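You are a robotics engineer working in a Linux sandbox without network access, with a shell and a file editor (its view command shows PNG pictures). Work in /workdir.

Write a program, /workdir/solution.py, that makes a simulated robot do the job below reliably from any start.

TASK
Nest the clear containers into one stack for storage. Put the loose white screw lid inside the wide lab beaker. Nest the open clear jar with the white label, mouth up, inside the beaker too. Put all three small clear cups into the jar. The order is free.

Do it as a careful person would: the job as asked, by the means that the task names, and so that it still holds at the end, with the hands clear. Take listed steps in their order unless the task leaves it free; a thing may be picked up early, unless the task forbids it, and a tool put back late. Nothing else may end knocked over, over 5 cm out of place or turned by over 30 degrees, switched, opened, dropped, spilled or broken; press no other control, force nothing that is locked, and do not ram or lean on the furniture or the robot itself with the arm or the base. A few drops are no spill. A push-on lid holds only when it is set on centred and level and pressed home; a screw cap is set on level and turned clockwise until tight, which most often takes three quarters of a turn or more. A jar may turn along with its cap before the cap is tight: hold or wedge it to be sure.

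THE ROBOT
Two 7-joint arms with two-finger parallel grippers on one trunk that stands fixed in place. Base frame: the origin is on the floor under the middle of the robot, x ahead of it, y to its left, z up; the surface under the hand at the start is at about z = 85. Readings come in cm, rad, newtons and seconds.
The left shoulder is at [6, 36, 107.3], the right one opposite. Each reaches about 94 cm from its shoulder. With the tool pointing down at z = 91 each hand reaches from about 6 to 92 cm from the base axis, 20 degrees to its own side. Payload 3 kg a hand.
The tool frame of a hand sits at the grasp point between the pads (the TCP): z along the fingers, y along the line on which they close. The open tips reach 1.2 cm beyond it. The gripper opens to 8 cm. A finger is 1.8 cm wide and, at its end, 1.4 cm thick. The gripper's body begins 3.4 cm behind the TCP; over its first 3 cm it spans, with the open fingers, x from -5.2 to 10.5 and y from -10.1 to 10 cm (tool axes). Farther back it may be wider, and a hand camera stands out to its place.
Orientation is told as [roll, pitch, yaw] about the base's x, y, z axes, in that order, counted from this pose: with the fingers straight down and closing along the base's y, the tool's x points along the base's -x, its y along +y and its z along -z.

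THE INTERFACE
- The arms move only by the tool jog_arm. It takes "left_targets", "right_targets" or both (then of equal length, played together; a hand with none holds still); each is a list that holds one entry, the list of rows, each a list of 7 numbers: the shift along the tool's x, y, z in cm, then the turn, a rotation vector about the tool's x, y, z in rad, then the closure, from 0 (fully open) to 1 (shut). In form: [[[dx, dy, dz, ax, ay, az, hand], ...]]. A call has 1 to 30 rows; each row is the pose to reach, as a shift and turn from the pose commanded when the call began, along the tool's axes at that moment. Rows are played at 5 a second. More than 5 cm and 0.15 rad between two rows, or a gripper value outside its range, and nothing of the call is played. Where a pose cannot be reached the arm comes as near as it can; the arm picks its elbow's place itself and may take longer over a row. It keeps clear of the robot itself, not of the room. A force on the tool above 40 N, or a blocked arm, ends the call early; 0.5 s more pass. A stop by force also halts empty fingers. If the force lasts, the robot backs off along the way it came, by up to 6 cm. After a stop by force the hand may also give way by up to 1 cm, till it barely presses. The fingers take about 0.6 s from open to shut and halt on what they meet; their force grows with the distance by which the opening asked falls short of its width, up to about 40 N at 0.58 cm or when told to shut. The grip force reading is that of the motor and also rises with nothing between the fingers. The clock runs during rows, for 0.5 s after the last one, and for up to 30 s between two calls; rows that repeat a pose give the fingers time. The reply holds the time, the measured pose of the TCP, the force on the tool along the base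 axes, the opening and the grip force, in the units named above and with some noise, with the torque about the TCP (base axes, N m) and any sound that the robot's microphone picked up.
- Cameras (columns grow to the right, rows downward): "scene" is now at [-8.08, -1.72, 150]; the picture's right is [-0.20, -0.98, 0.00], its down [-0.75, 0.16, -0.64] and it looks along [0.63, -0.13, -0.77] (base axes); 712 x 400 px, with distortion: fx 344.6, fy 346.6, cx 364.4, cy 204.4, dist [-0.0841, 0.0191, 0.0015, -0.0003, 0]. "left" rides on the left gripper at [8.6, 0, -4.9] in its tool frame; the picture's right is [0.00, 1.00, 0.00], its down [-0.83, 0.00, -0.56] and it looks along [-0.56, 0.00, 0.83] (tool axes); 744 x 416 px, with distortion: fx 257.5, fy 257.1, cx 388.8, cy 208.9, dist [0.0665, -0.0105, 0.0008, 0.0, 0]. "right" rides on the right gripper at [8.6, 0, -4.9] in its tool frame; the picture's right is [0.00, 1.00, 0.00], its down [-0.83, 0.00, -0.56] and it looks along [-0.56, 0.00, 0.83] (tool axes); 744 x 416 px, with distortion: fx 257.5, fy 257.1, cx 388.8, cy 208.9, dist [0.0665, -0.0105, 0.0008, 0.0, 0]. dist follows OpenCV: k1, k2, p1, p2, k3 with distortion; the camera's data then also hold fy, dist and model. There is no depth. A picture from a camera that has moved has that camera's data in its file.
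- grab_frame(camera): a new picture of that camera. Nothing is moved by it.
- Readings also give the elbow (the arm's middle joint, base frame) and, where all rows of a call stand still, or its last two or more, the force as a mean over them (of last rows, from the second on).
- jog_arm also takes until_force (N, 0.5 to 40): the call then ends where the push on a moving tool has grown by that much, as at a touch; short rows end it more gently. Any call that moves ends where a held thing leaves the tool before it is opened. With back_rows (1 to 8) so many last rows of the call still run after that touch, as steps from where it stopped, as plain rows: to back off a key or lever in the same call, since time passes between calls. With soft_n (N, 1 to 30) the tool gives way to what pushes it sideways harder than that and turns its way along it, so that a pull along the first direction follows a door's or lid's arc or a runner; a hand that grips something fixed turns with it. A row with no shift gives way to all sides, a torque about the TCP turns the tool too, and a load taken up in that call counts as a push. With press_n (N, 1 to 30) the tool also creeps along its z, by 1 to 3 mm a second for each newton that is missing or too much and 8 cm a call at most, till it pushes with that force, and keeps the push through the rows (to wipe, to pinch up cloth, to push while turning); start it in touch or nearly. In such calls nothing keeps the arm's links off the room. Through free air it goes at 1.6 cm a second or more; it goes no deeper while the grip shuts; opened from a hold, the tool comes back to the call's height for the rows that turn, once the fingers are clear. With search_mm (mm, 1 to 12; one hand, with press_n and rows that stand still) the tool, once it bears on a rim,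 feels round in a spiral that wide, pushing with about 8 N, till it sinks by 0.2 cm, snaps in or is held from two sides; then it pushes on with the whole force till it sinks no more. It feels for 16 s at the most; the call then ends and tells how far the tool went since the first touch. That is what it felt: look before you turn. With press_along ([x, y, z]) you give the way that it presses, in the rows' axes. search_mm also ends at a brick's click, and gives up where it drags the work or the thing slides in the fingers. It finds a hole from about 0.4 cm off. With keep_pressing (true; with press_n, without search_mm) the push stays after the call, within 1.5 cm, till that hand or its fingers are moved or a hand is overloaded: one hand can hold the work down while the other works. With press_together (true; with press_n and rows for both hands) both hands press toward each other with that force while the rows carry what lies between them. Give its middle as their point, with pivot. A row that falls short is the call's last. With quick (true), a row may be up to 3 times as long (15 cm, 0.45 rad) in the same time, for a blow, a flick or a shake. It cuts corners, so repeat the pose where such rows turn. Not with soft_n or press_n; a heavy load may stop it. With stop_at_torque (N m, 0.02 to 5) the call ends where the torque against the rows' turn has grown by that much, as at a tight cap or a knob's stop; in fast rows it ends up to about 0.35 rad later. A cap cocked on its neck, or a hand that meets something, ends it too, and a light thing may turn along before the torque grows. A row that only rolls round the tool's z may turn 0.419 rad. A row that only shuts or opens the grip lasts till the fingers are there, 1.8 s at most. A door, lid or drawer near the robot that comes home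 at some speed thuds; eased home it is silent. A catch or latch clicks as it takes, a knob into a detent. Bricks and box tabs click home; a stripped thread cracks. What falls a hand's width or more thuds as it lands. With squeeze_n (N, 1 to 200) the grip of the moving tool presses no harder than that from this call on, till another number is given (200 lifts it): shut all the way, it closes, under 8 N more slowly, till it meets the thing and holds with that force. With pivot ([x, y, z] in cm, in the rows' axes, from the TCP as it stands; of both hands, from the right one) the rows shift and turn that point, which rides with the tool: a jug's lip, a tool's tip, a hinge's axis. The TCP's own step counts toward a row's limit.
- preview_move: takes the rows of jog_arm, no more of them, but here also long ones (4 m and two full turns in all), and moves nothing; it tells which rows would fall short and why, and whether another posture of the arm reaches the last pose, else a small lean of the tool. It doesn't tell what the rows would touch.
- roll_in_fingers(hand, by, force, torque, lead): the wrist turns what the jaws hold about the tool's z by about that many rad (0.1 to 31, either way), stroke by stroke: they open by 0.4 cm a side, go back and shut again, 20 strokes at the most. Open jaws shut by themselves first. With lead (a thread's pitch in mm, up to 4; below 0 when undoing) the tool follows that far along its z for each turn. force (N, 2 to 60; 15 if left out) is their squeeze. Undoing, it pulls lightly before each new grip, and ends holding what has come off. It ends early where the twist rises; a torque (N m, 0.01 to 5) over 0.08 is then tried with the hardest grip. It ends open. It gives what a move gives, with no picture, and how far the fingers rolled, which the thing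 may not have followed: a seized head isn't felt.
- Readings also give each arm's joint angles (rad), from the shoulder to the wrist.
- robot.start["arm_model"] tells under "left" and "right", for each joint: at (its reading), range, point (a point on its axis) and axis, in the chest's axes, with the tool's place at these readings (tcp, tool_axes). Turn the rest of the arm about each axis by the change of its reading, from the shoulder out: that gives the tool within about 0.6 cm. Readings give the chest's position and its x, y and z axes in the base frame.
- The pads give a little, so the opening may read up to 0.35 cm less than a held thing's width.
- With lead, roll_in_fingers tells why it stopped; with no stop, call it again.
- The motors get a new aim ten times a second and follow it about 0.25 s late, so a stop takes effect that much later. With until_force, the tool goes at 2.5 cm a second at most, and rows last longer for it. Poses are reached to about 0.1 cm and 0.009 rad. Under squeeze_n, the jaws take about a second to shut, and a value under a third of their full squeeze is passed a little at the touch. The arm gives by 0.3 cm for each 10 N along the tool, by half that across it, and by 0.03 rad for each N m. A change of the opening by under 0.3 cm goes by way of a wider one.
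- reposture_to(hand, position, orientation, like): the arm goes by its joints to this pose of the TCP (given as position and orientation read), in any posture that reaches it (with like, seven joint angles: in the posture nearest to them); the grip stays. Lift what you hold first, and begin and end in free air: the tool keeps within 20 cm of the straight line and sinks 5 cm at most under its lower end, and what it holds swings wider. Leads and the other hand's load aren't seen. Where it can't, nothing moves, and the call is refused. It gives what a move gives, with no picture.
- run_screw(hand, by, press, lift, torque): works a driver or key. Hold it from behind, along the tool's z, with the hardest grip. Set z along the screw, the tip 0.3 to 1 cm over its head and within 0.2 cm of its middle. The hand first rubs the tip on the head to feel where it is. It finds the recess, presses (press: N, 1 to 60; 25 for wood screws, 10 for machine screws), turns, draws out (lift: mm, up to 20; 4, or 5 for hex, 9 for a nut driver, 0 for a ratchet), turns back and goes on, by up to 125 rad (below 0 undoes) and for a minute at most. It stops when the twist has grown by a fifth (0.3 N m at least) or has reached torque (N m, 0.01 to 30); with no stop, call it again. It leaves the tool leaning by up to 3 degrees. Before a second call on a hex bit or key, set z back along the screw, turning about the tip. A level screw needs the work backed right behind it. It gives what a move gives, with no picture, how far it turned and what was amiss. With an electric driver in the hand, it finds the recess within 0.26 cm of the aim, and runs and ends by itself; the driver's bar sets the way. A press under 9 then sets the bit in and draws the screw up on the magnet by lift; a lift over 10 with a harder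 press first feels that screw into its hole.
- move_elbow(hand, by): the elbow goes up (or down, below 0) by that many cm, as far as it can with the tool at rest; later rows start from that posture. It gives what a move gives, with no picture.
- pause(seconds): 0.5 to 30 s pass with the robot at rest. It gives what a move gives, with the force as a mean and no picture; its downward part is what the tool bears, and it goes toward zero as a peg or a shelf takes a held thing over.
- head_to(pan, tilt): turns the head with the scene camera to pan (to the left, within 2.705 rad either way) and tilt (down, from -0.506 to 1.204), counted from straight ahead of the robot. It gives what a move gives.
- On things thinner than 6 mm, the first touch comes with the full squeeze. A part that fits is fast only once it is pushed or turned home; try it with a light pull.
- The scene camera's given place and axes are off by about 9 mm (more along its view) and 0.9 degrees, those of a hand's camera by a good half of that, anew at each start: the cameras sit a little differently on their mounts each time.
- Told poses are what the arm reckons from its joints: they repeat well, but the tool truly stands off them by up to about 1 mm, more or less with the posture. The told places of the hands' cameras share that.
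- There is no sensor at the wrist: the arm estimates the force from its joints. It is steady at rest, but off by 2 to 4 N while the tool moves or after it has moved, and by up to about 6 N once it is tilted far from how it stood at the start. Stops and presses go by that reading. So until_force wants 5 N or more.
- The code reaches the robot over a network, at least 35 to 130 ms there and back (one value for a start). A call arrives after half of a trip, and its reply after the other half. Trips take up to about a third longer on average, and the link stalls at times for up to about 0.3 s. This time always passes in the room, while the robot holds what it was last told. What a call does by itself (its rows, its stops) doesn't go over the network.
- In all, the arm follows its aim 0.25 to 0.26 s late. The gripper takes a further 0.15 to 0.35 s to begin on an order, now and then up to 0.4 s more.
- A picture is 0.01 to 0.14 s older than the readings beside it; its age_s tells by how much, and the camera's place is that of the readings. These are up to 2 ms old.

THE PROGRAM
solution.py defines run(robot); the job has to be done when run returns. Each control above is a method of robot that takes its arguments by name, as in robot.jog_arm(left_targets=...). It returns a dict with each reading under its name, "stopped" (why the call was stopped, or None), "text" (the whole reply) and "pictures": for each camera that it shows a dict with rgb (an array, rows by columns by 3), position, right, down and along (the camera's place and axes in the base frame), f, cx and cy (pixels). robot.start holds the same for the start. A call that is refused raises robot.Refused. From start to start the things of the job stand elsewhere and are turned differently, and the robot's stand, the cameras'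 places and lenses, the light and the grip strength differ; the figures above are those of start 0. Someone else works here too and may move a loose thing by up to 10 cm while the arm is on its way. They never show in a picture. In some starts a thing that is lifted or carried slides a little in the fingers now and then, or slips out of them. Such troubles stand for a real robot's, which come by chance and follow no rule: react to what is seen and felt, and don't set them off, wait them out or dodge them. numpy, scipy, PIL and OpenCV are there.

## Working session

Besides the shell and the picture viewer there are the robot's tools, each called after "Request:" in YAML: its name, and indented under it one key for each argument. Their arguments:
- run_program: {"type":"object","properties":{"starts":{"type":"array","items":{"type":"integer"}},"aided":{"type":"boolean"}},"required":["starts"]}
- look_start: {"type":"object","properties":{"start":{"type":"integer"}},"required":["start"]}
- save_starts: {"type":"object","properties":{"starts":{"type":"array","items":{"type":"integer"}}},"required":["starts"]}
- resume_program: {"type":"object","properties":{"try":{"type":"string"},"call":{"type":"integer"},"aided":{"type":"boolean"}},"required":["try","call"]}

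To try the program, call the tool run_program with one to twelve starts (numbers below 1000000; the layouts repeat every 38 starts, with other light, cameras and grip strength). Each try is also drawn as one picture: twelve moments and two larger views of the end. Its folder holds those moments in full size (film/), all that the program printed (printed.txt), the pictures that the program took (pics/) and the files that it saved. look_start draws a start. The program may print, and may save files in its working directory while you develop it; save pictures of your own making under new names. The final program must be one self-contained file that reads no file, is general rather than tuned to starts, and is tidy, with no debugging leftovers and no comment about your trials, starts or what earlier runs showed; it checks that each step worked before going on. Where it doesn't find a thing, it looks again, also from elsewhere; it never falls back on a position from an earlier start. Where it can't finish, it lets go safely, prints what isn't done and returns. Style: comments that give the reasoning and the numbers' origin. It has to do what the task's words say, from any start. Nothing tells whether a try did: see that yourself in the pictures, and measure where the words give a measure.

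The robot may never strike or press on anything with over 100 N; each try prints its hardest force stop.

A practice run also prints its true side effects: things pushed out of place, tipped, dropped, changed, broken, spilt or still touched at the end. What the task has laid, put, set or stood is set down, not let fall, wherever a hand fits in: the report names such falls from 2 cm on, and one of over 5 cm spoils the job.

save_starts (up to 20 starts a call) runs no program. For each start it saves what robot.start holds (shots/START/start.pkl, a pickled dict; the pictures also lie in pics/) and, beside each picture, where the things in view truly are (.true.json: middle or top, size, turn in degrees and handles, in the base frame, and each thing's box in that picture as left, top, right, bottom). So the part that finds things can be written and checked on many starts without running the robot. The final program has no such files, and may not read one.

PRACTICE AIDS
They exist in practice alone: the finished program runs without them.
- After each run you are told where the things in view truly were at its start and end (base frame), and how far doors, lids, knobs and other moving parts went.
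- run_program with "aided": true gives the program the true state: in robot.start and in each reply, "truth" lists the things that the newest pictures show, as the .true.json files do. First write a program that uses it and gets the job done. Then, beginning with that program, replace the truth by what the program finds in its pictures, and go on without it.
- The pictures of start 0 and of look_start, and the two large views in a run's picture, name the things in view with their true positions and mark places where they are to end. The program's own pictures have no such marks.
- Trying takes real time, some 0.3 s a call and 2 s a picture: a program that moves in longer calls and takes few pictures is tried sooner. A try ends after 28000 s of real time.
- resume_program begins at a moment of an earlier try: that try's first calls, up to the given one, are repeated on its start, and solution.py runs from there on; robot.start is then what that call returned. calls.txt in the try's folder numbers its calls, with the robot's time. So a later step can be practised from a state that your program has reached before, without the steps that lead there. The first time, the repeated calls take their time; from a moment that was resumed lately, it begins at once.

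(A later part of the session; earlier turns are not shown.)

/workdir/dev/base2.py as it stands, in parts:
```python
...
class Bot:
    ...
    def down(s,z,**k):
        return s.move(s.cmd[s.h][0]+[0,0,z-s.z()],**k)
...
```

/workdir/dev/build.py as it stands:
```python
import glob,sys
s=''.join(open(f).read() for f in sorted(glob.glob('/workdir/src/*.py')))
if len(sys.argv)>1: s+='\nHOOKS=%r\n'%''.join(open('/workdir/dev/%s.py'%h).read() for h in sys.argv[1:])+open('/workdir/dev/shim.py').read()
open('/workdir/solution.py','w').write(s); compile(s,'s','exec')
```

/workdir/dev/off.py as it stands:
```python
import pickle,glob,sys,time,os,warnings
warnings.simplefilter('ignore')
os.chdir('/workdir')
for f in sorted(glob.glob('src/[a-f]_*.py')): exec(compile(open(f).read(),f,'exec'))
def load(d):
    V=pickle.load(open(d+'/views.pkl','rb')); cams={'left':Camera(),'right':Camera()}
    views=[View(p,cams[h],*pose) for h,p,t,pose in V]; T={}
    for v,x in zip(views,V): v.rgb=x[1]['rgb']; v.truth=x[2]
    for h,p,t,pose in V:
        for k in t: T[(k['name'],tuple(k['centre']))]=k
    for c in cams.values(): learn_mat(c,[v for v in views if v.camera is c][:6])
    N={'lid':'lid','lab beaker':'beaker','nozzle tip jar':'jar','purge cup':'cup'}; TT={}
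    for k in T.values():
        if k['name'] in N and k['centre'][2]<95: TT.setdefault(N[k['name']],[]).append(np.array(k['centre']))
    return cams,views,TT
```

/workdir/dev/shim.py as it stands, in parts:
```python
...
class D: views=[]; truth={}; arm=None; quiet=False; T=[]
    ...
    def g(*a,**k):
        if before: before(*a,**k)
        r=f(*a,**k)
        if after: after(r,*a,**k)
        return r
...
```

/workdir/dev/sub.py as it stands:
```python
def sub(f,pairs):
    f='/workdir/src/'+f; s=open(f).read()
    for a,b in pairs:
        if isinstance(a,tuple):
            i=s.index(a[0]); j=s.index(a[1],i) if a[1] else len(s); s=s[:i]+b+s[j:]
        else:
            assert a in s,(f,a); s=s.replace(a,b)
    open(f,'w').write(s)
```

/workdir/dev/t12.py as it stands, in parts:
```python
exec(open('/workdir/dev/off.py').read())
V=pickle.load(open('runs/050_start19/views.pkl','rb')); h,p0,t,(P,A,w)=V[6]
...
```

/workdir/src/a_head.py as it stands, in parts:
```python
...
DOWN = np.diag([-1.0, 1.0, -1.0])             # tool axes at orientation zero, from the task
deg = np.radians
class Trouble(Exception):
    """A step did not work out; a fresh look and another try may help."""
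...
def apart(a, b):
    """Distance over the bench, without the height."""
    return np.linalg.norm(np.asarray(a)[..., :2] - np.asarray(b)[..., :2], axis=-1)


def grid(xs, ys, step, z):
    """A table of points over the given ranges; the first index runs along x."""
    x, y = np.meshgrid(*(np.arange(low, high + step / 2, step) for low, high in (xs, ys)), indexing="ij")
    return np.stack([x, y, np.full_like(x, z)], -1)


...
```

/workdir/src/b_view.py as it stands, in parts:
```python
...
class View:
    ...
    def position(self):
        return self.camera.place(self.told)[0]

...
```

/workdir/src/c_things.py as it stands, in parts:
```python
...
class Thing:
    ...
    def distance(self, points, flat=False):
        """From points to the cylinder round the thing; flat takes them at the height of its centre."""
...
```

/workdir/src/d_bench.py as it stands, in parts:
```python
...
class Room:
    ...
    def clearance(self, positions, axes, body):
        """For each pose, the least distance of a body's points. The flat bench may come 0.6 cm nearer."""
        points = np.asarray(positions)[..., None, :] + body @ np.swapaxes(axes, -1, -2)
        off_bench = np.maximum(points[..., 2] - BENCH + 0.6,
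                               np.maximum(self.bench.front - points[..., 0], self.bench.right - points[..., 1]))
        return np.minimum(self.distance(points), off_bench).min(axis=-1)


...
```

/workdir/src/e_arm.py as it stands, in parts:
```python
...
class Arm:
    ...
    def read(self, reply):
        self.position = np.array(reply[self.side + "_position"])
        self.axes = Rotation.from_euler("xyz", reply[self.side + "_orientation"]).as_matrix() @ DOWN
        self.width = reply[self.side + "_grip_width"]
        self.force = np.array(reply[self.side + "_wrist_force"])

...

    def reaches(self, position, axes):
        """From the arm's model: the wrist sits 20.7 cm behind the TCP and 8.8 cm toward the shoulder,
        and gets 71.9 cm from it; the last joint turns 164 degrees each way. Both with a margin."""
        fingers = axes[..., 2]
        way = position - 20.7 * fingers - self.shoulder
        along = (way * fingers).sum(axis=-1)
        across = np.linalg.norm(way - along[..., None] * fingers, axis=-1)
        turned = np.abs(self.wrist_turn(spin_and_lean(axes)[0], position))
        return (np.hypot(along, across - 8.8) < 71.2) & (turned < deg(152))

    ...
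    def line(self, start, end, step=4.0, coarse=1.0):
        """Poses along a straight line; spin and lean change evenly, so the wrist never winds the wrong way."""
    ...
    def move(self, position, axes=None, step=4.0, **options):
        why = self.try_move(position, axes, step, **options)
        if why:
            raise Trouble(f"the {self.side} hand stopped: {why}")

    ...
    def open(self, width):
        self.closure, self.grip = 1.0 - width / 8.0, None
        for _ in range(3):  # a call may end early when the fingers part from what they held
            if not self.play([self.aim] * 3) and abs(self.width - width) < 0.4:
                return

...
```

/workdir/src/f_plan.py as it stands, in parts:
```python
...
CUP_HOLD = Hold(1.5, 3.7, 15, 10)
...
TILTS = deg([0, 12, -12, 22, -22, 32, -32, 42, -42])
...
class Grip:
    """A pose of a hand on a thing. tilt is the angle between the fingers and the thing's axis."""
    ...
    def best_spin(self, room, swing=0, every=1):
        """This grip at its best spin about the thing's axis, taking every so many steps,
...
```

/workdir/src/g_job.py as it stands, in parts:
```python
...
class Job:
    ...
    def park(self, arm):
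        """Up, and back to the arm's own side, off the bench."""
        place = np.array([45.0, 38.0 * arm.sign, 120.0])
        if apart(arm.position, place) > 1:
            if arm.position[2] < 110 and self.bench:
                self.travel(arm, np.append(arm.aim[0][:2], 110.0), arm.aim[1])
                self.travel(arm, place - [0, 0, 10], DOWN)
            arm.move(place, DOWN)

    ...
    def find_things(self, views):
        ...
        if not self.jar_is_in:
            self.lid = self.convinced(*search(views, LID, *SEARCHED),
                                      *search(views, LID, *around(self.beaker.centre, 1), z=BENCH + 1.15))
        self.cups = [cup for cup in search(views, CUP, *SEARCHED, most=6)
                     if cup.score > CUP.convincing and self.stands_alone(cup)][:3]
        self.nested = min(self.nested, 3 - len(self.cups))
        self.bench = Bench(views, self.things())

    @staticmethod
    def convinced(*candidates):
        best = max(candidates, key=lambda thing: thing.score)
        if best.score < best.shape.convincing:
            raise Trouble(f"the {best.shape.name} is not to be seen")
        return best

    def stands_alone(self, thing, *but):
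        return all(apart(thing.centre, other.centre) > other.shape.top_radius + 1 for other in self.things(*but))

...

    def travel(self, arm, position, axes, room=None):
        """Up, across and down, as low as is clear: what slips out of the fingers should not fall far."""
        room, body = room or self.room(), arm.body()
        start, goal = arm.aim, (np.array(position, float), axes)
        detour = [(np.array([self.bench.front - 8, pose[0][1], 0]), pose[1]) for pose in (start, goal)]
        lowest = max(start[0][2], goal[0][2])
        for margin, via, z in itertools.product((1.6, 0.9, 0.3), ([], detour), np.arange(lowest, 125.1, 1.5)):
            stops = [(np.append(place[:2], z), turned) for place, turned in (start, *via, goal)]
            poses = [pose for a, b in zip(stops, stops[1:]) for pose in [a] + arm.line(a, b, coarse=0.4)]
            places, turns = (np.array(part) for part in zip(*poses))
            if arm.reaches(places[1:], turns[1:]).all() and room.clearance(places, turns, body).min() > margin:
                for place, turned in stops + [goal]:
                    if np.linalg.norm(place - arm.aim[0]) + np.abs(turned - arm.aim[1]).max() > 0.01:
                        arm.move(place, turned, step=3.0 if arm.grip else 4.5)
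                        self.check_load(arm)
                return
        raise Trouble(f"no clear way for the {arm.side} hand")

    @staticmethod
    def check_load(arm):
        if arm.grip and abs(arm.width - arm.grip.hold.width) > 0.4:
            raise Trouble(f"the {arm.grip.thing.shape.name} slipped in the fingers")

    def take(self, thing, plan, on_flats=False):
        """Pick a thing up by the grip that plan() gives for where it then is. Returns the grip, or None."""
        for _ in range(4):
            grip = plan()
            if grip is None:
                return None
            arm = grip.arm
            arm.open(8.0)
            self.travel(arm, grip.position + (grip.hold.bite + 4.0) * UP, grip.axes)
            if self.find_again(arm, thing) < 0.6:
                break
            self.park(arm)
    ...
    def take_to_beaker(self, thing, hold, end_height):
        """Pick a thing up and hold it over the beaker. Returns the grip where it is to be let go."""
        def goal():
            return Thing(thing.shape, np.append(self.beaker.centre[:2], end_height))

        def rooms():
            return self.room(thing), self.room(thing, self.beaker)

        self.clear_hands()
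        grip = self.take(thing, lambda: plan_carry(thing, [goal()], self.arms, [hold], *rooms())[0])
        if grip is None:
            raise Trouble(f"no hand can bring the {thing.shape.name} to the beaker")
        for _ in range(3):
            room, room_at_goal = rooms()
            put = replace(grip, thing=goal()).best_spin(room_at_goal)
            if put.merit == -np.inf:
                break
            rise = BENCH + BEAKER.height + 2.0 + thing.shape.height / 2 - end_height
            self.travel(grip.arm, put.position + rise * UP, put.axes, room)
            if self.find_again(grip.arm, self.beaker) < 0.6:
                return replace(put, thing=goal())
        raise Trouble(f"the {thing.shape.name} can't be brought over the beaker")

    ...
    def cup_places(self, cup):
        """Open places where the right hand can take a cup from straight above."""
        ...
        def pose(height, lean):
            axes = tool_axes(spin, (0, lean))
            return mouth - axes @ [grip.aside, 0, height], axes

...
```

Request:
run_program:
  starts: [19,15]
  aided: true

```text
start 19: the program ran to its end; ended at 486 s after 283 calls; force stops 0; side effects: none; picture: runs/055_start19/film.png
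truly, at the start (base frame, cm): lid middle [61.0, -8.0, 85.7], turned -90.0 degrees; lab beaker middle [59.7, 13.4, 89.7], turned 7.0 degrees; nozzle tip jar middle [64.0, 3.2, 89.4], turned 157.0 degrees; purge cup middle [67.5, -7.4, 87.0], turned 6.0 degrees; purge cup middle [64.9, -25.1, 87.0], turned 107.0 degrees; purge cup middle [58.8, -26.1, 87.0], turned 69.0 degrees; nozzle tip middle [74.0, 19.5, 86.5], turned -90.0 degrees; nozzle tip middle [74.0, 16.0, 86.5], turned -90.0 degrees; nozzle tip middle [74.0, 23.0, 86.5], turned -90.0 degrees; nozzle tip middle [74.0, 12.5, 86.5], turned -90.0 degrees; sponge middle [76.0, -26.0, 86.6]; lid middle [86.0, -12.0, 97.3], turned -90.0 degrees; lab balance tare button middle [84.4, 26.0, 91.1], slid to -0.0 (shut 0.0, open 0.2); degreaser spray bottle trigger middle [93.0, -34.9, 103.0], turned to -0.0 degrees (shut 0.0, open 20.0)
truly, at the end (base frame, cm): lid middle [59.8, 13.4, 86.1], turned -114.0 degrees; lab beaker middle [59.7, 13.4, 89.7], turned 7.0 degrees; nozzle tip jar middle [59.8, -3.1, 89.4], turned 45.0 degrees; purge cup middle [67.5, -7.4, 87.0], turned 6.0 degrees; purge cup middle [64.9, -25.1, 87.0], turned 107.0 degrees; purge cup middle [58.8, -26.1, 87.0], turned 69.0 degrees; lot card middle [67.0, 50.0, 85.0], turned -86.0 degrees; pre-inked stamp middle [74.5, 47.0, 88.7], turned -85.0 degrees
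truly, parts that move: lab balance tare button slides from 0 (shut) to 2 (open) mm: -0 at the start, -0 to -0 on the way, -0 at the end; degreaser spray bottle trigger turns from 0 (shut) to 20 (open) degrees: -0 at the start, -0 to -0 on the way, -0 at the end; lab balance side door slides from 0 (shut) to 108 (open) mm: 0 at the start, 0 to 0 on the way, 0 at the end; white print button slides from 0 (shut) to 4 (open) mm: -0 at the start, -0 to -0 on the way, -0 at the end; printer power switch turns from 0 (shut) to 90 (open) degrees: 90 at the start, 90 to 90 on the way, 90 at the end
stock l(61,-8)e-2+3+5s0.80 b(60,13)e+16+1+5s0.77 j(64,3)e-4+6+0s0.72 c(65,-25)e-1-5+0s0.86 c(67,-7)e-3+6+0s0.83 c(59,-26)e+2-4+0s0.75 55.4 -41.7
 again l l(61,-8)e-0+3+5 off0.0
 took lid spin24 tilt0 w5.21 x+0.03 y-0.01 yaw-114
 again l b(60,13)e+14-1+5 off0.0
 again r j(64,3)e-4+4+0 off0.0
 took jar spin82 tilt0 w5.35 x+0.05 y+0.01 yaw-0
Looking again: the jar slipped in the fingers
stock l(60,13)e+1-0+5s0.60 b(60,13)e+16+1+5s0.72 j(64,4)e-5+2+0s0.70 c(65,-25)e+3-5+0s0.86 c(68,-7)e+1+2+0s0.84 c(59,-26)e+2-4+0s0.77 55.4 -41.7
 again r j(64,4)e-3-1+0 off0.0
 took jar spin126 tilt0 w5.35 x+0.00 y+0.06 yaw-0
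Looking again: no clear way for the right hand
stock l(60,13)e+1-4+5s0.63 b(60,13)e+16-1+5s0.77 j(60,-3)e-8+8+0s0.72 c(65,-25)e+1-3+0s0.86 c(68,-7)e+1-0+0s0.79 c(59,-26)e+2-1+0s0.76 55.4 -41.6
Looking again: no clear way for the right hand
Not done: only 0 of the 3 cups are in the jar; the jar is not in the beaker

start 15: the program ran to its end; ended at 250 s after 147 calls; force stops 0; side effects: none; picture: runs/055_start15/film.png
truly, at the start (base frame, cm): lid middle [71.0, -3.0, 85.7], turned -90.0 degrees; lab beaker middle [75.6, 10.7, 89.7], turned 45.0 degrees; nozzle tip jar middle [87.0, 9.0, 89.4], turned -90.0 degrees; purge cup middle [86.0, 2.2, 87.0], turned -144.0 degrees; purge cup middle [80.6, -32.7, 87.0], turned -17.0 degrees; purge cup middle [88.6, -11.8, 87.0], turned -15.0 degrees; nozzle tip middle [84.0, 24.5, 86.5], turned -90.0 degrees; nozzle tip middle [84.0, 28.0, 86.5], turned -90.0 degrees; nozzle tip middle [84.0, 21.0, 86.5], turned -90.0 degrees
truly, at the end (base frame, cm): lid middle [71.0, -3.0, 85.7], turned -90.0 degrees; lab beaker middle [75.6, 10.7, 89.7], turned 45.0 degrees; nozzle tip jar middle [87.0, 9.0, 89.4], turned -90.0 degrees; purge cup middle [86.0, 2.2, 87.0], turned -144.0 degrees; purge cup middle [80.6, -32.7, 87.0], turned -17.0 degrees; purge cup middle [88.6, -11.8, 87.0], turned -15.0 degrees
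truly, parts that move: lab balance tare button slides from 0 (shut) to 2 (open) mm: -0 at the start, -0 to -0 on the way, -0 at the end; lab balance side door slides from 0 (shut) to 108 (open) mm: 0 at the start, 0 to 0 on the way, 0 at the end; white print button slides from 0 (shut) to 4 (open) mm: -0 at the start, -0 to -0 on the way, -0 at the end; printer power switch turns from 0 (shut) to 90 (open) degrees: 90 at the start, 90 to 90 on the way, 90 at the end; degreaser spray bottle trigger turns from 0 (shut) to 20 (open) degrees: -0 at the start, -0 to -0 on the way, -0 at the end
Looking again: no clear way for the left hand
stock l(71,-3)e+9+4+5s0.76 b(76,11)e+14+12+5s0.67 j(87,9)e+2+4+0s0.71 c(89,-12)e+22-0+0s0.81 c(86,2)e+15+4+0s0.75 c(81,-33)e+20-3+0s0.58 65.5 -36.6
Looking again: no clear way for the left hand
stock l(71,-3)e+7+4+5s0.76 b(76,11)e+14+12+5s0.68 j(87,9)e+1+4+0s0.73 c(89,-12)e+20-0+0s0.80 c(86,2)e+15+4+0s0.76 c(81,-33)e+18-7+0s0.57 65.5 -36.6
Looking again: no clear way for the left hand
Not done: the lid is not in the beaker; only 0 of the 3 cups are in the jar; the jar is not in the beaker
```

```bash
cd /workdir; grep -m1 -B5 -A7 "let_go<run" <(sed -n '60,400p' runs/055_start19/trace.txt) | cut -c1-120; tail -n 12 runs/055_start19/trace.txt | cut -c1-100
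```

```text
126 r 63.99 3.25 91.39 s82 l-0,-0 w6.22 f0,0,-0 move_exactly<take<square_jar 
127 r 63.98 3.26 91.38 s82 l-0,-0 w5.35 f0,-0,-0 shut<take<square_jar 
128 r 64.02 3.27 92.19 s82 l-0,-0 w5.35 f0,0,-0 shift<take<square_jar 
130 r 63.99 3.27 93.06 s82 l-0,-0 w5.35 f-1,1,0 travel<bring<square_jar 
131 r 59.76 -2.93 92.97 s0 l-0,-0 w4.85 f1,2,-1 travel<bring<square_jar 
132 r 59.75 -2.97 94.98 s0 l-0,-0 w4.85 f0,1,-2 shift<let_go<run 
133 r 59.75 -2.98 95.40 s0 l-0,-0 w4.85 f0,0,-2 travel<let_go<run 
134 r 64.02 3.29 95.36 s82 l0,0 w4.85 f1,-0,-2 travel<let_go<run 
135 r 64.05 3.28 92.94 s82 l0,0 w4.85 f1,0,1 feel<let_go<run stopped in row 11 (right hand): the force on the tool chang
136 r 64.05 3.28 92.94 s82 l0,0 w7.25 f1,-0,1 open<let_go<run 
137 r 63.99 3.27 99.51 s82 l0,0 w7.25 f0,0,-2 shift<let_go<run 
138 r 63.98 3.31 110.01 s82 l0,0 w7.25 f0,1,-2 travel<park<clear_hands 
139 r 45.12 -38.08 110.18 s0 l-0,-0 w7.25 f0,1,-1 travel<park<clear_hands 
265 r 60.18 -10.51 112.02 s-10 l5,0 w7.96 f0,-1,-3 take_stock<run<run 
266 r 60.15 -10.50 111.98 s-10 l5,-0 w7.96 f1,-1,-3 _look<take_stock<run 
268 r 72.16 -24.56 115.97 s90 l15,-8 w7.96 f1,-1,-0 take_stock<run<run 
269 r 72.15 -24.55 115.97 s90 l15,-8 w7.96 f1,-1,-1 _look<take_stock<run 
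271 r 76.17 -29.49 114.01 s165 l30,0 w7.96 f1,1,0 take_stock<run<run 
272 r 76.19 -29.52 113.98 s165 l30,0 w7.96 f1,0,0 _look<take_stock<run 
274 r 74.17 -4.48 113.98 s-165 l30,12 w7.96 f1,-0,-1 take_stock<run<run 
275 r 74.16 -4.49 114.00 s-165 l30,12 w7.96 f1,0,-2 _look<take_stock<run 
277 r 60.22 -6.55 115.89 s180 l30,-0 w7.96 f0,-0,-1 take_stock<run<run 
278 r 60.21 -6.58 115.99 s180 l30,-0 w7.96 f0,-0,-1 _look<take_stock<run 
280 r 44.98 -37.96 119.98 s-0 l-0,-0 w7.96 f1,1,-1 park<take_stock<run 
283 r 44.97 -37.95 119.98 s0 l0,-0 w7.96 f1,1,-1 open<take<relocate 
```

```bash
cd /workdir; python3 - <<'E'
exec(open('dev/sub.py').read())
sub('g_job.py',[
(("            if arm.position[2] < 110 and","            arm.move(place, DOWN)"),'''            if self.bench and arm.position[0] > self.bench.front - 10:
                self.travel(arm, place - [0, 0, 8], DOWN)
'''),
(("    def travel(","    @staticmethod\n    def check_load"),'''    def travel(self, arm, position, axes, room=None):
        """Up, across and down. A load goes as low as is clear, since what slips out should not fall far;
        an empty hand keeps above beaker and jar, wherever they may have been moved to."""
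        room, body = room or self.room(), arm.body()
        start, goal = arm.aim, (np.array(position, float), axes)
        detour = [(np.array([self.bench.front - 8, pose[0][1], 0]), pose[1]) for pose in (start, goal)]
        ends = start[0][2], goal[0][2]
        wanted = min(ends) if arm.grip or apart(start[0], goal[0]) < 3 else max(min(ends), 102.0)
        heights = sorted([*np.arange(min(ends), 125, 1.5), max(ends)], key=lambda z: abs(z - wanted))
        for margin, via, z in itertools.product((1.6, 0.9, 0.3), ([], detour), heights):
            stops = [(np.append(place[:2], z), turned) for place, turned in (start, *via, goal)]
            poses = [pose for a, b in zip(stops, stops[1:]) for pose in [a] + arm.line(a, b, coarse=0.4)]
            places, turns = (np.array(part) for part in zip(*poses))
            if arm.reaches(places, turns, margin=0.3).all() and room.clearance(places, turns, body).min() > margin:
                for place, turned in stops + [goal]:
                    if np.linalg.norm(place - arm.aim[0]) + np.abs(turned - arm.aim[1]).max() > 0.01:
                        arm.move(place, turned, step=3.0 if arm.grip else 4.5)
                        self.check_load(arm)
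                return
        raise Trouble(f"no clear way for the {arm.side} hand")

'''),
("    for _ in range(3):\n        try:","    for _ in range(4):\n        try:"),
])
sub('e_arm.py',[("def reaches(self, position, axes):","def reaches(self, position, axes, margin=1.0):"),
("< 71.2) & (turned < deg(152))","< 71.9 - 0.8 * margin) & (turned < deg(164 - 14 * margin))")])
E
python3 dev/build.py hooks
```

```text
(no output)
```

Request:
run_program:
  starts: [57,15]
  aided: true

```text
start 57: the program ran to its end; ended at 668 s after 445 calls; force stops 0; side effects: none; picture: runs/056_start57/film.png
truly, at the start (base frame, cm): lid middle [61.0, -8.0, 85.7], turned -90.0 degrees; lab beaker middle [59.7, 13.4, 89.7], turned 7.0 degrees; nozzle tip jar middle [64.0, 3.2, 89.4], turned 157.0 degrees; purge cup middle [67.5, -7.4, 87.0], turned 6.0 degrees; purge cup middle [64.9, -25.1, 87.0], turned 107.0 degrees; purge cup middle [58.8, -26.1, 87.0], turned 69.0 degrees; degreaser spray bottle trigger middle [93.0, -34.9, 103.0], turned to -0.0 degrees (shut 0.0, open 20.0); nozzle tip middle [74.0, 12.5, 86.5], turned -90.0 degrees; nozzle tip middle [74.0, 16.0, 86.5], turned -90.0 degrees; nozzle tip middle [74.0, 19.5, 86.5], turned -90.0 degrees; sponge middle [76.0, -26.0, 86.6]; nozzle tip middle [74.0, 23.0, 86.5], turned -90.0 degrees; lab balance side door middle [96.3, 21.9, 104.2], slid to 0.0 (shut 0.0, open 10.8); lab balance tare button middle [84.4, 26.0, 91.1], slid to -0.0 (shut 0.0, open 0.2)
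truly, at the end (base frame, cm): lid middle [59.9, 13.4, 86.1], turned -114.0 degrees; lab beaker middle [59.7, 13.4, 89.7], turned 6.0 degrees; nozzle tip jar middle [59.8, 13.4, 91.3], turned 75.0 degrees; purge cup middle [59.8, 13.3, 94.7], turned -166.0 degrees; purge cup middle [59.8, 13.3, 89.3], turned 117.0 degrees; purge cup middle [59.8, 13.3, 92.0], turned 14.0 degrees; lot card middle [67.0, 50.0, 85.0], turned -86.0 degrees; pre-inked stamp middle [74.5, 47.0, 88.7], turned -85.0 degrees
truly, parts that move: degreaser spray bottle trigger turns from 0 (shut) to 20 (open) degrees: -0 at the start, -0 to -0 on the way, -0 at the end; lab balance side door slides from 0 (shut) to 108 (open) mm: 0 at the start, 0 to 0 on the way, 0 at the end; lab balance tare button slides from 0 (shut) to 2 (open) mm: -0 at the start, -0 to -0 on the way, -0 at the end; white print button slides from 0 (shut) to 4 (open) mm: -0 at the start, -0 to -0 on the way, -0 at the end; printer power switch turns from 0 (shut) to 90 (open) degrees: 90 at the start, 90 to 90 on the way, 90 at the end
stock l(61,-8)e-2-1+5s0.80 b(60,13)e+17-1+5s0.81 j(64,3)e-4+1+0s0.73 c(65,-25)e-1-7+0s0.85 c(68,-7)e+1-0+0s0.82 c(59,-26)e-0-8+0s0.74 55.4 -41.7
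 again l l(61,-8)e+4-1+5 off0.1
 took lid spin24 tilt0 w5.18 x+0.03 y+0.02 yaw-114
 again l b(60,13)e+17+1+5 off0.0
 again r j(64,3)e-0-7+0 off0.1
 took jar spin82 tilt0 w5.38 x-0.07 y+0.01 yaw+0
 again r c(68,-7)e+1+4+0 off0.0
 took cup spin6 tilt-22 w3.58 x-0.72 y+0.03 yaw+0
 again r j(60,-3)e+2-1+0 off0.0
 mouth j(60,-4)e-2+4+2 J13/15 
 again r c(65,-25)e+2+3+0 off0.1
 took cup spin-1 tilt0 w3.55 x+0.01 y+0.04 yaw+0
 in J13/15 -2-7 87.6 t6 y9
 mouth j(60,-4)e-4+4+4 J13/15 -2-7 87.6 t6 y9
 again r c(59,-26)e-1+7+0 off0.2
 took cup spin68 tilt0 w3.55 x+0.18 y-0.02 yaw+0
 in J13/15 -2-7 87.6 t5 y9|-1-3 90.3 t4 y15
 mouth j(60,-3)e-6+2+0 J0/15 -2-7 87.6 t8 y9|-1-3 90.3 t9 y15
 again r c(71,-11)e-5+8+0 off0.1
 took cup spin146 tilt0 w3.55 x+0.01 y-0.02 yaw-0
 in J0/15 +0-1 87.4 t0 y9|+0+0 90.1 t1 y14|+0+0 92.6 t0 y14
 again l j(60,-3)e+0+4+0 off0.0
 took jar spin-0 tilt0 w4.45 x+0.00 y-0.02 yaw+0
 again l b(60,13)e+23-5+5 off0.1
stock b(60,13)e+17-3+5s0.72 j(60,13)e-1-6+0s0.61 55.4 -41.7
Done.

start 15: the program ran to its end; ended at 3500 s after 2221 calls; force stops 0; side effects: none; picture: runs/056_start15/film.png
truly, at the start (base frame, cm): lid middle [71.0, -3.0, 85.7], turned -90.0 degrees; lab beaker middle [75.6, 10.7, 89.7], turned 45.0 degrees; nozzle tip jar middle [87.0, 9.0, 89.4], turned -90.0 degrees; purge cup middle [86.0, 2.2, 87.0], turned -144.0 degrees; purge cup middle [80.6, -32.7, 87.0], turned -17.0 degrees; purge cup middle [88.6, -11.8, 87.0], turned -15.0 degrees; nozzle tip middle [84.0, 24.5, 86.5], turned -90.0 degrees; nozzle tip middle [84.0, 28.0, 86.5], turned -90.0 degrees; nozzle tip middle [84.0, 21.0, 86.5], turned -90.0 degrees
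truly, at the end (base frame, cm): lid middle [75.6, 10.7, 86.1], turned -96.0 degrees; lab beaker middle [75.6, 10.7, 89.7], turned 45.0 degrees; nozzle tip jar middle [69.7, -5.7, 89.4], turned -45.0 degrees; purge cup middle [86.0, 2.2, 87.0], turned -144.0 degrees; purge cup middle [70.0, -6.0, 87.4], turned -11.0 degrees; purge cup middle [88.6, -11.8, 87.0], turned -15.0 degrees
truly, parts that move: lab balance tare button slides from 0 (shut) to 2 (open) mm: -0 at the start, -0 to -0 on the way, -0 at the end; lab balance side door slides from 0 (shut) to 108 (open) mm: 0 at the start, 0 to 0 on the way, 0 at the end; white print button slides from 0 (shut) to 4 (open) mm: -0 at the start, -0 to -0 on the way, -0 at the end; printer power switch turns from 0 (shut) to 90 (open) degrees: 90 at the start, 90 to 90 on the way, 90 at the end; degreaser spray bottle trigger turns from 0 (shut) to 20 (open) degrees: -0 at the start, -0 to -0 on the way, -0 at the end
he jar
stock l(76,11)e-0+9+5s0.65 b(76,11)e+14+14+5s0.67 j(70,-6)e+4+8+0s0.63 c(86,2)e+13+7+0s0.81 c(89,-12)e+20+7+0s0.79 65.5 -36.5
 again r j(70,-6)e+2+2+0 off0.1
 mouth j(70,-6)e+1+14-2 J13/16 +4-2 87.4 t13 y25
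 again r j(70,-5)e+1+2+0 off0.5
 again r j(70,-5)e-1+8+0 off0.1
 took jar spin-0 tilt0 w5.36 x-0.04 y-0.04 yaw+0
 again r j(70,-6)e+4-0+0 off0.0
 mouth j(70,-7)e+9+5+4 J13/16 +4-3 87.4 t13 y25
 again r j(70,-6)e+4+4+0 off0.3
 mouth j(70,-7)e+5+5+1 J13/16 +3-4 87.4 t13 y25
 again r j(70,-6)e-1+4+0 off0.2
 mouth j(70,-7)e+9+11+2 J13/16 +4-3 87.4 t13 y25
 again r j(70,-6)e+5-0+0 off0.3
 mouth j(70,-7)e+13+5+2 J13/16 +4-4 87.4 t13 y25
 again r j(70,-6)e+3+4+0 off0.2
 mouth j(70,-7)e+9+9+4 J13/16 +4-3 87.4 t13 y24
 again r j(70,-6)e+5+2+0 off0.3
 mouth j(70,-7)e+7+15-6 J13/16 +4-3 87.4 t13 y24
 again r j(70,-7)e+0-0+0 off1.0
 again r j(70,-7)e+0+6+0 off0.1
 took jar spin-6 tilt0 w5.36 x+0.02 y-0.01 yaw-0
 again r j(70,-6)e+0+4+0 off0.0
 mouth j(70,-7)e+12+13+4 J13/16 +4-2 87.5 t13 y25
 again r j(70,-6)e+4+1+0 off0.3
 mouth j(70,-7)e+4+13-4 J13/16 +3-2 87.4 t13 y25
 again r j(70,-6)e+6-6+0 off0.3
 mouth j(70,-7)e+10+13+4 J13/17 +4-1 87.5 t13 y25
Looking again: not all cups have been found and put into the jar
stock l(76,11)e+2+7+5s0.63 b(76,11)e+12+12+5s0.70 j(70,-6)e+7+6+0s0.62 c(89,-12)e+20+4+0s0.83 c(86,2)e+11+6+0s0.81 65.5 -36.5
 again r j(70,-6)e+7+4+0 off0.0
 mouth j(70,-6)e+6+5+1 J13/16 +3-4 87.4 t13 y25
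 again r j(70,-5)e+0-0+0 off0.5
 again r j(70,-5)e-2+11+0 off0.1
 took jar spin-0 tilt0 w5.36 x+0.01 y-0.02 yaw+0
 again r j(70,-6)e+4+6+0 off0.0
 mouth j(70,-7)e+6+11-2 J13/15 +3-3 87.4 t13 y25
 again r j(70,-6)e+2+7+0 off0.3
 mouth j(70,-7)e+8+7+4 J13/16 +3-4 87.4 t13 y25
 again r j(70,-6)e+0-0+0 off0.2
 mouth j(70,-7)e+11+15-2 J13/16 +3-3 87.4 t13 y27
 again r j(70,-6)e+0+2+0 off0.2
 mouth j(70,-7)e+4+3-1 J13/16 +3-4 87.4 t13 y27
 again r j(70,-6)e+2+2+0 off0.2
 mouth j(70,-7)e+9+7-5 J13/16 +3-4 87.4 t13 y27
 again r j(70,-6)e+2+7+0 off0.3
 mouth j(70,-7)e+11+3+1 J13/16 +3-4 87.4 t13 y26
 again r j(70,-6)e+2+6+0 off0.3
 mouth j(70,-7)e+15+13+2 J13/16 +4-4 87.4 t13 y26
 again r j(70,-6)e+2-4+0 off0.3
 mouth j(70,-7)e+8+9+2 J13/16 +3-4 87.4 t13 y26
 again r j(70,-6)e+2-4+0 off0.3
 mouth j(70,-7)e+6+7-2 J13/16 +3-4 87.4 t13 y26
 again r j(70,-6)e+4+4+0 off0.3
 mouth j(70,-7)e+6+5-0 J13/16 +3-4 87.4 t13 y26
Looking again: not all cups have been found and put into the jar
Not done: only 1 of the 3 cups are in the jar; the jar is not in the beaker
```

```bash
cd /workdir; cat > dev/offjob.py <<'E'
exec(open('/workdir/dev/off.py').read()); exec(compile(open('src/g_job.py').read(),'g','exec'))
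class Fake:
    start={h+k:v for h,s in(('left',1),('right',-1)) for k,v in(('_position',[45,38*s,120]),('_orientation',[0,0,0]),('_grip_width',8),('_wrist_force',[0,0,0]))}
    def preview_move(s,**k): return {'text':''}
def offjob(d,sl=slice(0,14)):
    cams,views,T=load(d); j=Job(Fake()); j.left.camera,j.right.camera=cams['left'],cams['right']
    C=[l for l in open(d+'/trace.txt') if l.startswith(' cal')]
    for c,l in((cams['left'],C[2]),(cams['right'],C[-1])):
        e=np.array(l.replace('[',' ').replace(']',' ').split()[2:],float); c.error=np.r_[e[:3],deg(e[3:])]
    j.find_things(views[sl]); return j,views
E
cat > dev/t13.py <<'E'
exec(open('/workdir/dev/offjob.py').read())
j,views=offjob('runs/056_start15',slice(-14,None)); j.squared=j.jar.centre.copy()
for cup in j.cups:
    print(cup.centre,[g.centre[:2] for g in j.cup_places(cup)])
    room=j.room(cup)
    for a in j.arms: print(a.side,[np.round(Grip(a,cup,CUP_HOLD,t).best_spin(room).merit,1) for t in TILTS])
room=j.room(cup,left_hand_at=j.squared)
places = grid((j.bench.front + 4, j.bench.front + 20), (j.bench.right + 5, 16), 2.0, 87)
print(np.round(room.distance(places)).astype(int))
E
python3 dev/t13.py
```

```text
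[86.175    2.46875 87.     ] [array([ 69.5 , -18.15]), array([ 71.5 , -18.15]), array([ 69.5 , -20.15]), array([ 71.5 , -20.15])]
left [np.float64(-inf), np.float64(-inf), np.float64(-inf), np.float64(-inf), np.float64(-inf), np.float64(-inf), np.float64(-inf), np.float64(-inf), np.float64(-inf)]
right [np.float64(-inf), np.float64(-inf), np.float64(-inf), np.float64(-inf), np.float64(-inf), np.float64(-inf), np.float64(-inf), np.float64(-inf), np.float64(-inf)]
[ 88.7    -11.6875  87.    ] [array([ 71.5 , -18.15]), array([ 69.5 , -18.15]), array([ 69.5 , -20.15]), array([ 71.5 , -20.15])]
left [np.float64(-inf), np.float64(-inf), np.float64(-inf), np.float64(-inf), np.float64(-inf), np.float64(-inf), np.float64(-inf), np.float64(-inf), np.float64(-inf)]
right [np.float64(-inf), np.float64(-inf), np.float64(-inf), np.float64(-inf), np.float64(-inf), np.float64(-inf), np.float64(-inf), np.float64(-inf), np.float64(-inf)]
[94.70625 -6.1625  87.     ] [array([ 69.5 , -18.15]), array([ 71.5 , -18.15]), array([ 69.5 , -20.15]), array([ 71.5 , -20.15])]
left [np.float64(-inf), np.float64(-inf), np.float64(-inf), np.float64(-inf), np.float64(-inf), np.float64(-inf), np.float64(-inf), np.float64(-inf), np.float64(-inf)]
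right [np.float64(-inf), np.float64(-inf), np.float64(-inf), np.float64(-inf), np.float64(-inf), np.float64(-inf), np.float64(-inf), np.float64(-inf), np.float64(-inf)]
[[10 10  8  6  4  2  0  0  0  0  2  4  6  4  3  3  3  3  3]
 [ 8  9  8  6  4  2  0  0  0  1  3  5  4  3  1  1  1  2  1]
 [ 6  7  8  6  5  3  2  2  2  3  4  6  4  2  0  0  0  0  0]
 [ 4  6  7  7  6  5  4  4  4  4  6  6  4  2  0  0  0  0  0]
 [ 3  4  5  6  7  6  6  6  6  6  7  6  4  2  0  0  0  0  0]
 [ 2  2  3  4  6  7  8  8  7  6  5  4  4  2  1  0  0  0  1]
 [ 0  0  1  3  5  5  6  7  6  4  3  2  3  3  2  1  1  1  1]
 [ 0  0  0  2  3  3  4  6  5  3  1  0  1  1  1  1  0  1  1]
 [ 0  0  0  2  1  2  3  4  4  2  0  0  0  0  0  0  0  0  0]]
```

```bash
cd /workdir && wc -l src/*.py dev/*.py && cat src/a_head.py src/b_view.py
```

```text
    71 src/a_head.py
    84 src/b_view.py
   188 src/c_things.py
    85 src/d_bench.py
   128 src/e_arm.py
    86 src/f_plan.py
   521 src/g_job.py
    18 dev/aid.py
    41 dev/base.py
    66 dev/base2.py
     4 dev/build.py
    24 dev/cam.py
    28 dev/e1.py
    16 dev/e10.py
     9 dev/e11.py
    12 dev/e12.py
    17 dev/e13.py
    14 dev/e14.py
    13 dev/e15.py
    24 dev/e16.py
    20 dev/e17.py
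    16 dev/e18.py
    16 dev/e19.py
    36 dev/e2.py
    24 dev/e20.py
    18 dev/e21.py
    38 dev/e22.py
    13 dev/e23.py
    40 dev/e24.py
    25 dev/e25.py
    15 dev/e26.py
    14 dev/e27.py
     4 dev/e28.py
    24 dev/e29.py
    26 dev/e3.py
    21 dev/e30.py
     4 dev/e31.py
    40 dev/e32.py
    13 dev/e33.py
    12 dev/e34.py
    14 dev/e35.py
    15 dev/e36.py
     5 dev/e37.py
    27 dev/e38.py
    13 dev/e39.py
    40 dev/e4.py
     8 dev/e40.py
    12 dev/e41.py
    24 dev/e5.py
    33 dev/e6.py
    42 dev/e7.py
    29 dev/e8.py
    17 dev/e9.py
    13 dev/hooks.py
    30 dev/kin.py
    10 dev/lay.py
    10 dev/lean.py
    34 dev/lean2.py
    11 dev/mont.py
    15 dev/off.py
    10 dev/offjob.py
    57 dev/shim.py
     8 dev/sub.py
    13 dev/t1.py
    15 dev/t10.py
     7 dev/t11.py
    15 dev/t12.py
     9 dev/t13.py
    12 dev/t2.py
    16 dev/t3.py
    16 dev/t4.py
    10 dev/t5.py
    20 dev/t6.py
    11 dev/t7.py
     9 dev/t8.py
    28 dev/t9.py
    56 dev/two.py
    15 dev/x1.py
  2597 total
"""Nest the clear containers: lid into the beaker, three cups into the jar, jar into the beaker.

Lengths are in cm and angles in rad, in the base frame unless said otherwise.
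"""
import itertools
from dataclasses import dataclass, field, replace
from functools import cached_property

import cv2
import numpy as np
from scipy import ndimage, optimize
from scipy.spatial.transform import Rotation

BENCH = 85.0                                  # height of the bench top, from the task
UP = np.array([0.0, 0.0, 1.0])
DOWN = np.diag([-1.0, 1.0, -1.0])             # tool axes at orientation zero, from the task
deg = np.radians


class Trouble(Exception):
    """A step did not work out; a fresh look and another try may help."""


# ---------------------------------------------------------------- geometry

def turn(vector):
    return Rotation.from_rotvec(vector).as_matrix()


def unit(vector):
    return vector / np.linalg.norm(vector, axis=-1, keepdims=True)


def wrap(angle, period=2 * np.pi):
    return (angle + period / 2) % period - period / 2


def heading(angle):
    return np.stack([np.cos(angle), np.sin(angle)], -1)


def apart(a, b):
    """Distance over the bench, without the height."""
    return np.linalg.norm(np.asarray(a)[..., :2] - np.asarray(b)[..., :2], axis=-1)


def grid(xs, ys, step, z):
    """A table of points over the given ranges; the first index runs along x."""
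    x, y = np.meshgrid(*(np.arange(low, high + step / 2, step) for low, high in (xs, ys)), indexing="ij")
    return np.stack([x, y, np.full_like(x, z)], -1)


def leaning(lean):
    """The turn that swings 'straight down' toward lean (x, y) by the length of lean."""
    return turn(np.asarray(lean) @ [[0.0, -1.0, 0.0], [1.0, 0.0, 0.0]])


def tool_axes(spin=0.0, lean=(0.0, 0.0)):
    """Fingers down, spun about the vertical, then leaned."""
    return leaning(lean) @ turn(spin * UP) @ DOWN


def spin_and_lean(axes):
    """The inverse of tool_axes; also for a stack of axes."""
    fingers = axes[..., 2]
    toward = np.arctan2(fingers[..., 1], fingers[..., 0])
    lean = np.arccos(np.clip(-fingers[..., 2], -1, 1))[..., None] * heading(toward)
    closing = (np.swapaxes(leaning(lean), -1, -2) @ axes)[..., 1]
    return np.arctan2(-closing[..., 0], closing[..., 1]), lean


# ---------------------------------------------------------------- pictures

@dataclass
class Camera:
    """What is learned about one hand camera: how it really sits, and how it sees the mat."""
    error: np.ndarray = field(default_factory=lambda: np.zeros(6))  # shift and turn, in its own axes
    mat: np.ndarray = None                                          # the mat's blueness and greenness
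    landmarks: list = field(default_factory=list)                   # (thing, views) to work the error out from

    def place(self, told):
        position, axes = told
        return position + axes @ self.error[:3], axes @ turn(self.error[3:])


class View:
    """One picture of a hand camera, with its geometry."""

    def __init__(self, picture, camera, tcp, tool, opening):
        self.camera = camera
        self.lens = [float(picture[key]) for key in ("f", "fy", "cx", "cy")]
        self.distortion = [float(value) for value in picture["dist"]]
        axes = Rotation.from_matrix(np.array([picture[key] for key in ("right", "down", "along")]).T)
        self.told = np.array(picture["position"], float), axes.as_matrix()

        # In logarithms, light and shade change the brightness but not the two colour measures.
        light = np.log(cv2.GaussianBlur(picture["rgb"].astype(np.float32), (0, 0), 0.7) + 2.0)
        # The hand's own fingers, drawn a little fat, are blanked out.
        fingers = np.zeros(light.shape[:2], np.uint8)
        for side in (-1, 1):
            corners = [(x * half, side * (opening / 2 + y), z)
                       for z, half, back in ((1.5, 1.2, 1.8), (-3.4, 1.5, 3.2))
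                       for x in (-1, 1) for y in (-0.3, back)]
            outline = np.stack(self.pixels(tcp + np.array(corners) @ tool.T, 3.0), -1)
            cv2.fillConvexPoly(fingers, cv2.convexHull(outline.astype(np.int32)), 1)
        light[fingers > 0] = np.nan
        red, green, blue = light.transpose(2, 0, 1)
        self.brightness = (red + green + blue) / 3
        self.blueness = cv2.GaussianBlur(blue - red, (0, 0), 0.7)
        self.greenness = cv2.GaussianBlur(green - (blue + red) / 2, (0, 0), 0.7)

    @property
    def position(self):
        return self.camera.place(self.told)[0]

    def pixels(self, points, widest=1.8):
        """Columns and rows of points. Those behind the camera or far outside land off the picture."""
        position, axes = self.camera.place(self.told)
        local = (points - position).astype(np.float32) @ axes.astype(np.float32)
        depth = np.maximum(local[..., 2], 1e-3)
        x, y = (np.clip(local[..., i] / depth, -widest, widest) for i in (0, 1))
        k1, k2, p1, p2, k3 = self.distortion
        square = x * x + y * y
        held = np.minimum(square, 3.5)  # the polynomial holds only out to the picture's corners
        radial = 1 + held * (k1 + held * (k2 + held * k3))
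        fx, fy, cx, cy = self.lens
        return (fx * (x * radial + 2 * p1 * x * y + p2 * (square + 2 * x * x)) + cx,
                fy * (y * radial + 2 * p2 * x * y + p1 * (square + 2 * y * y)) + cy)

    def read(self, image, points):
        """An image's values at a table of points; NaN outside the picture and behind the fingers."""
        return cv2.remap(image, *self.pixels(points), cv2.INTER_LINEAR,
                         borderMode=cv2.BORDER_CONSTANT, borderValue=np.nan)

    @cached_property
    def paleness(self):
        """0 on the blue mat, about 0.4 through a clear cup and 1 on white or grey things."""
        return (np.float32(self.camera.mat[0]) - self.blueness) / np.float32(0.36)

    @cached_property
    def bare(self):
        """1 where the mat is seen, 0 elsewhere. Black plastic can match its hue, but is far darker."""
        hue = (np.abs(self.paleness) < 0.22) & (np.abs(self.greenness - self.camera.mat[1]) < 0.06)
        level = np.median(self.brightness[hue]) if hue.any() else 0.0
        mask = (hue & (np.abs(self.brightness - level) < 0.6)).astype(np.uint8)
        return cv2.morphologyEx(cv2.medianBlur(mask, 3), cv2.MORPH_OPEN, np.ones((3, 3))).astype(np.float32)


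def learn_mat(camera, views):
    """The mat is what most of the bench in front of the robot shows."""
    bench = grid((68, 84), (-25, 30), 0.5, BENCH)
    camera.mat = np.array([np.nanmedian([view.read(getattr(view, name), bench) for view in views])
                           for name in ("blueness", "greenness")])
```

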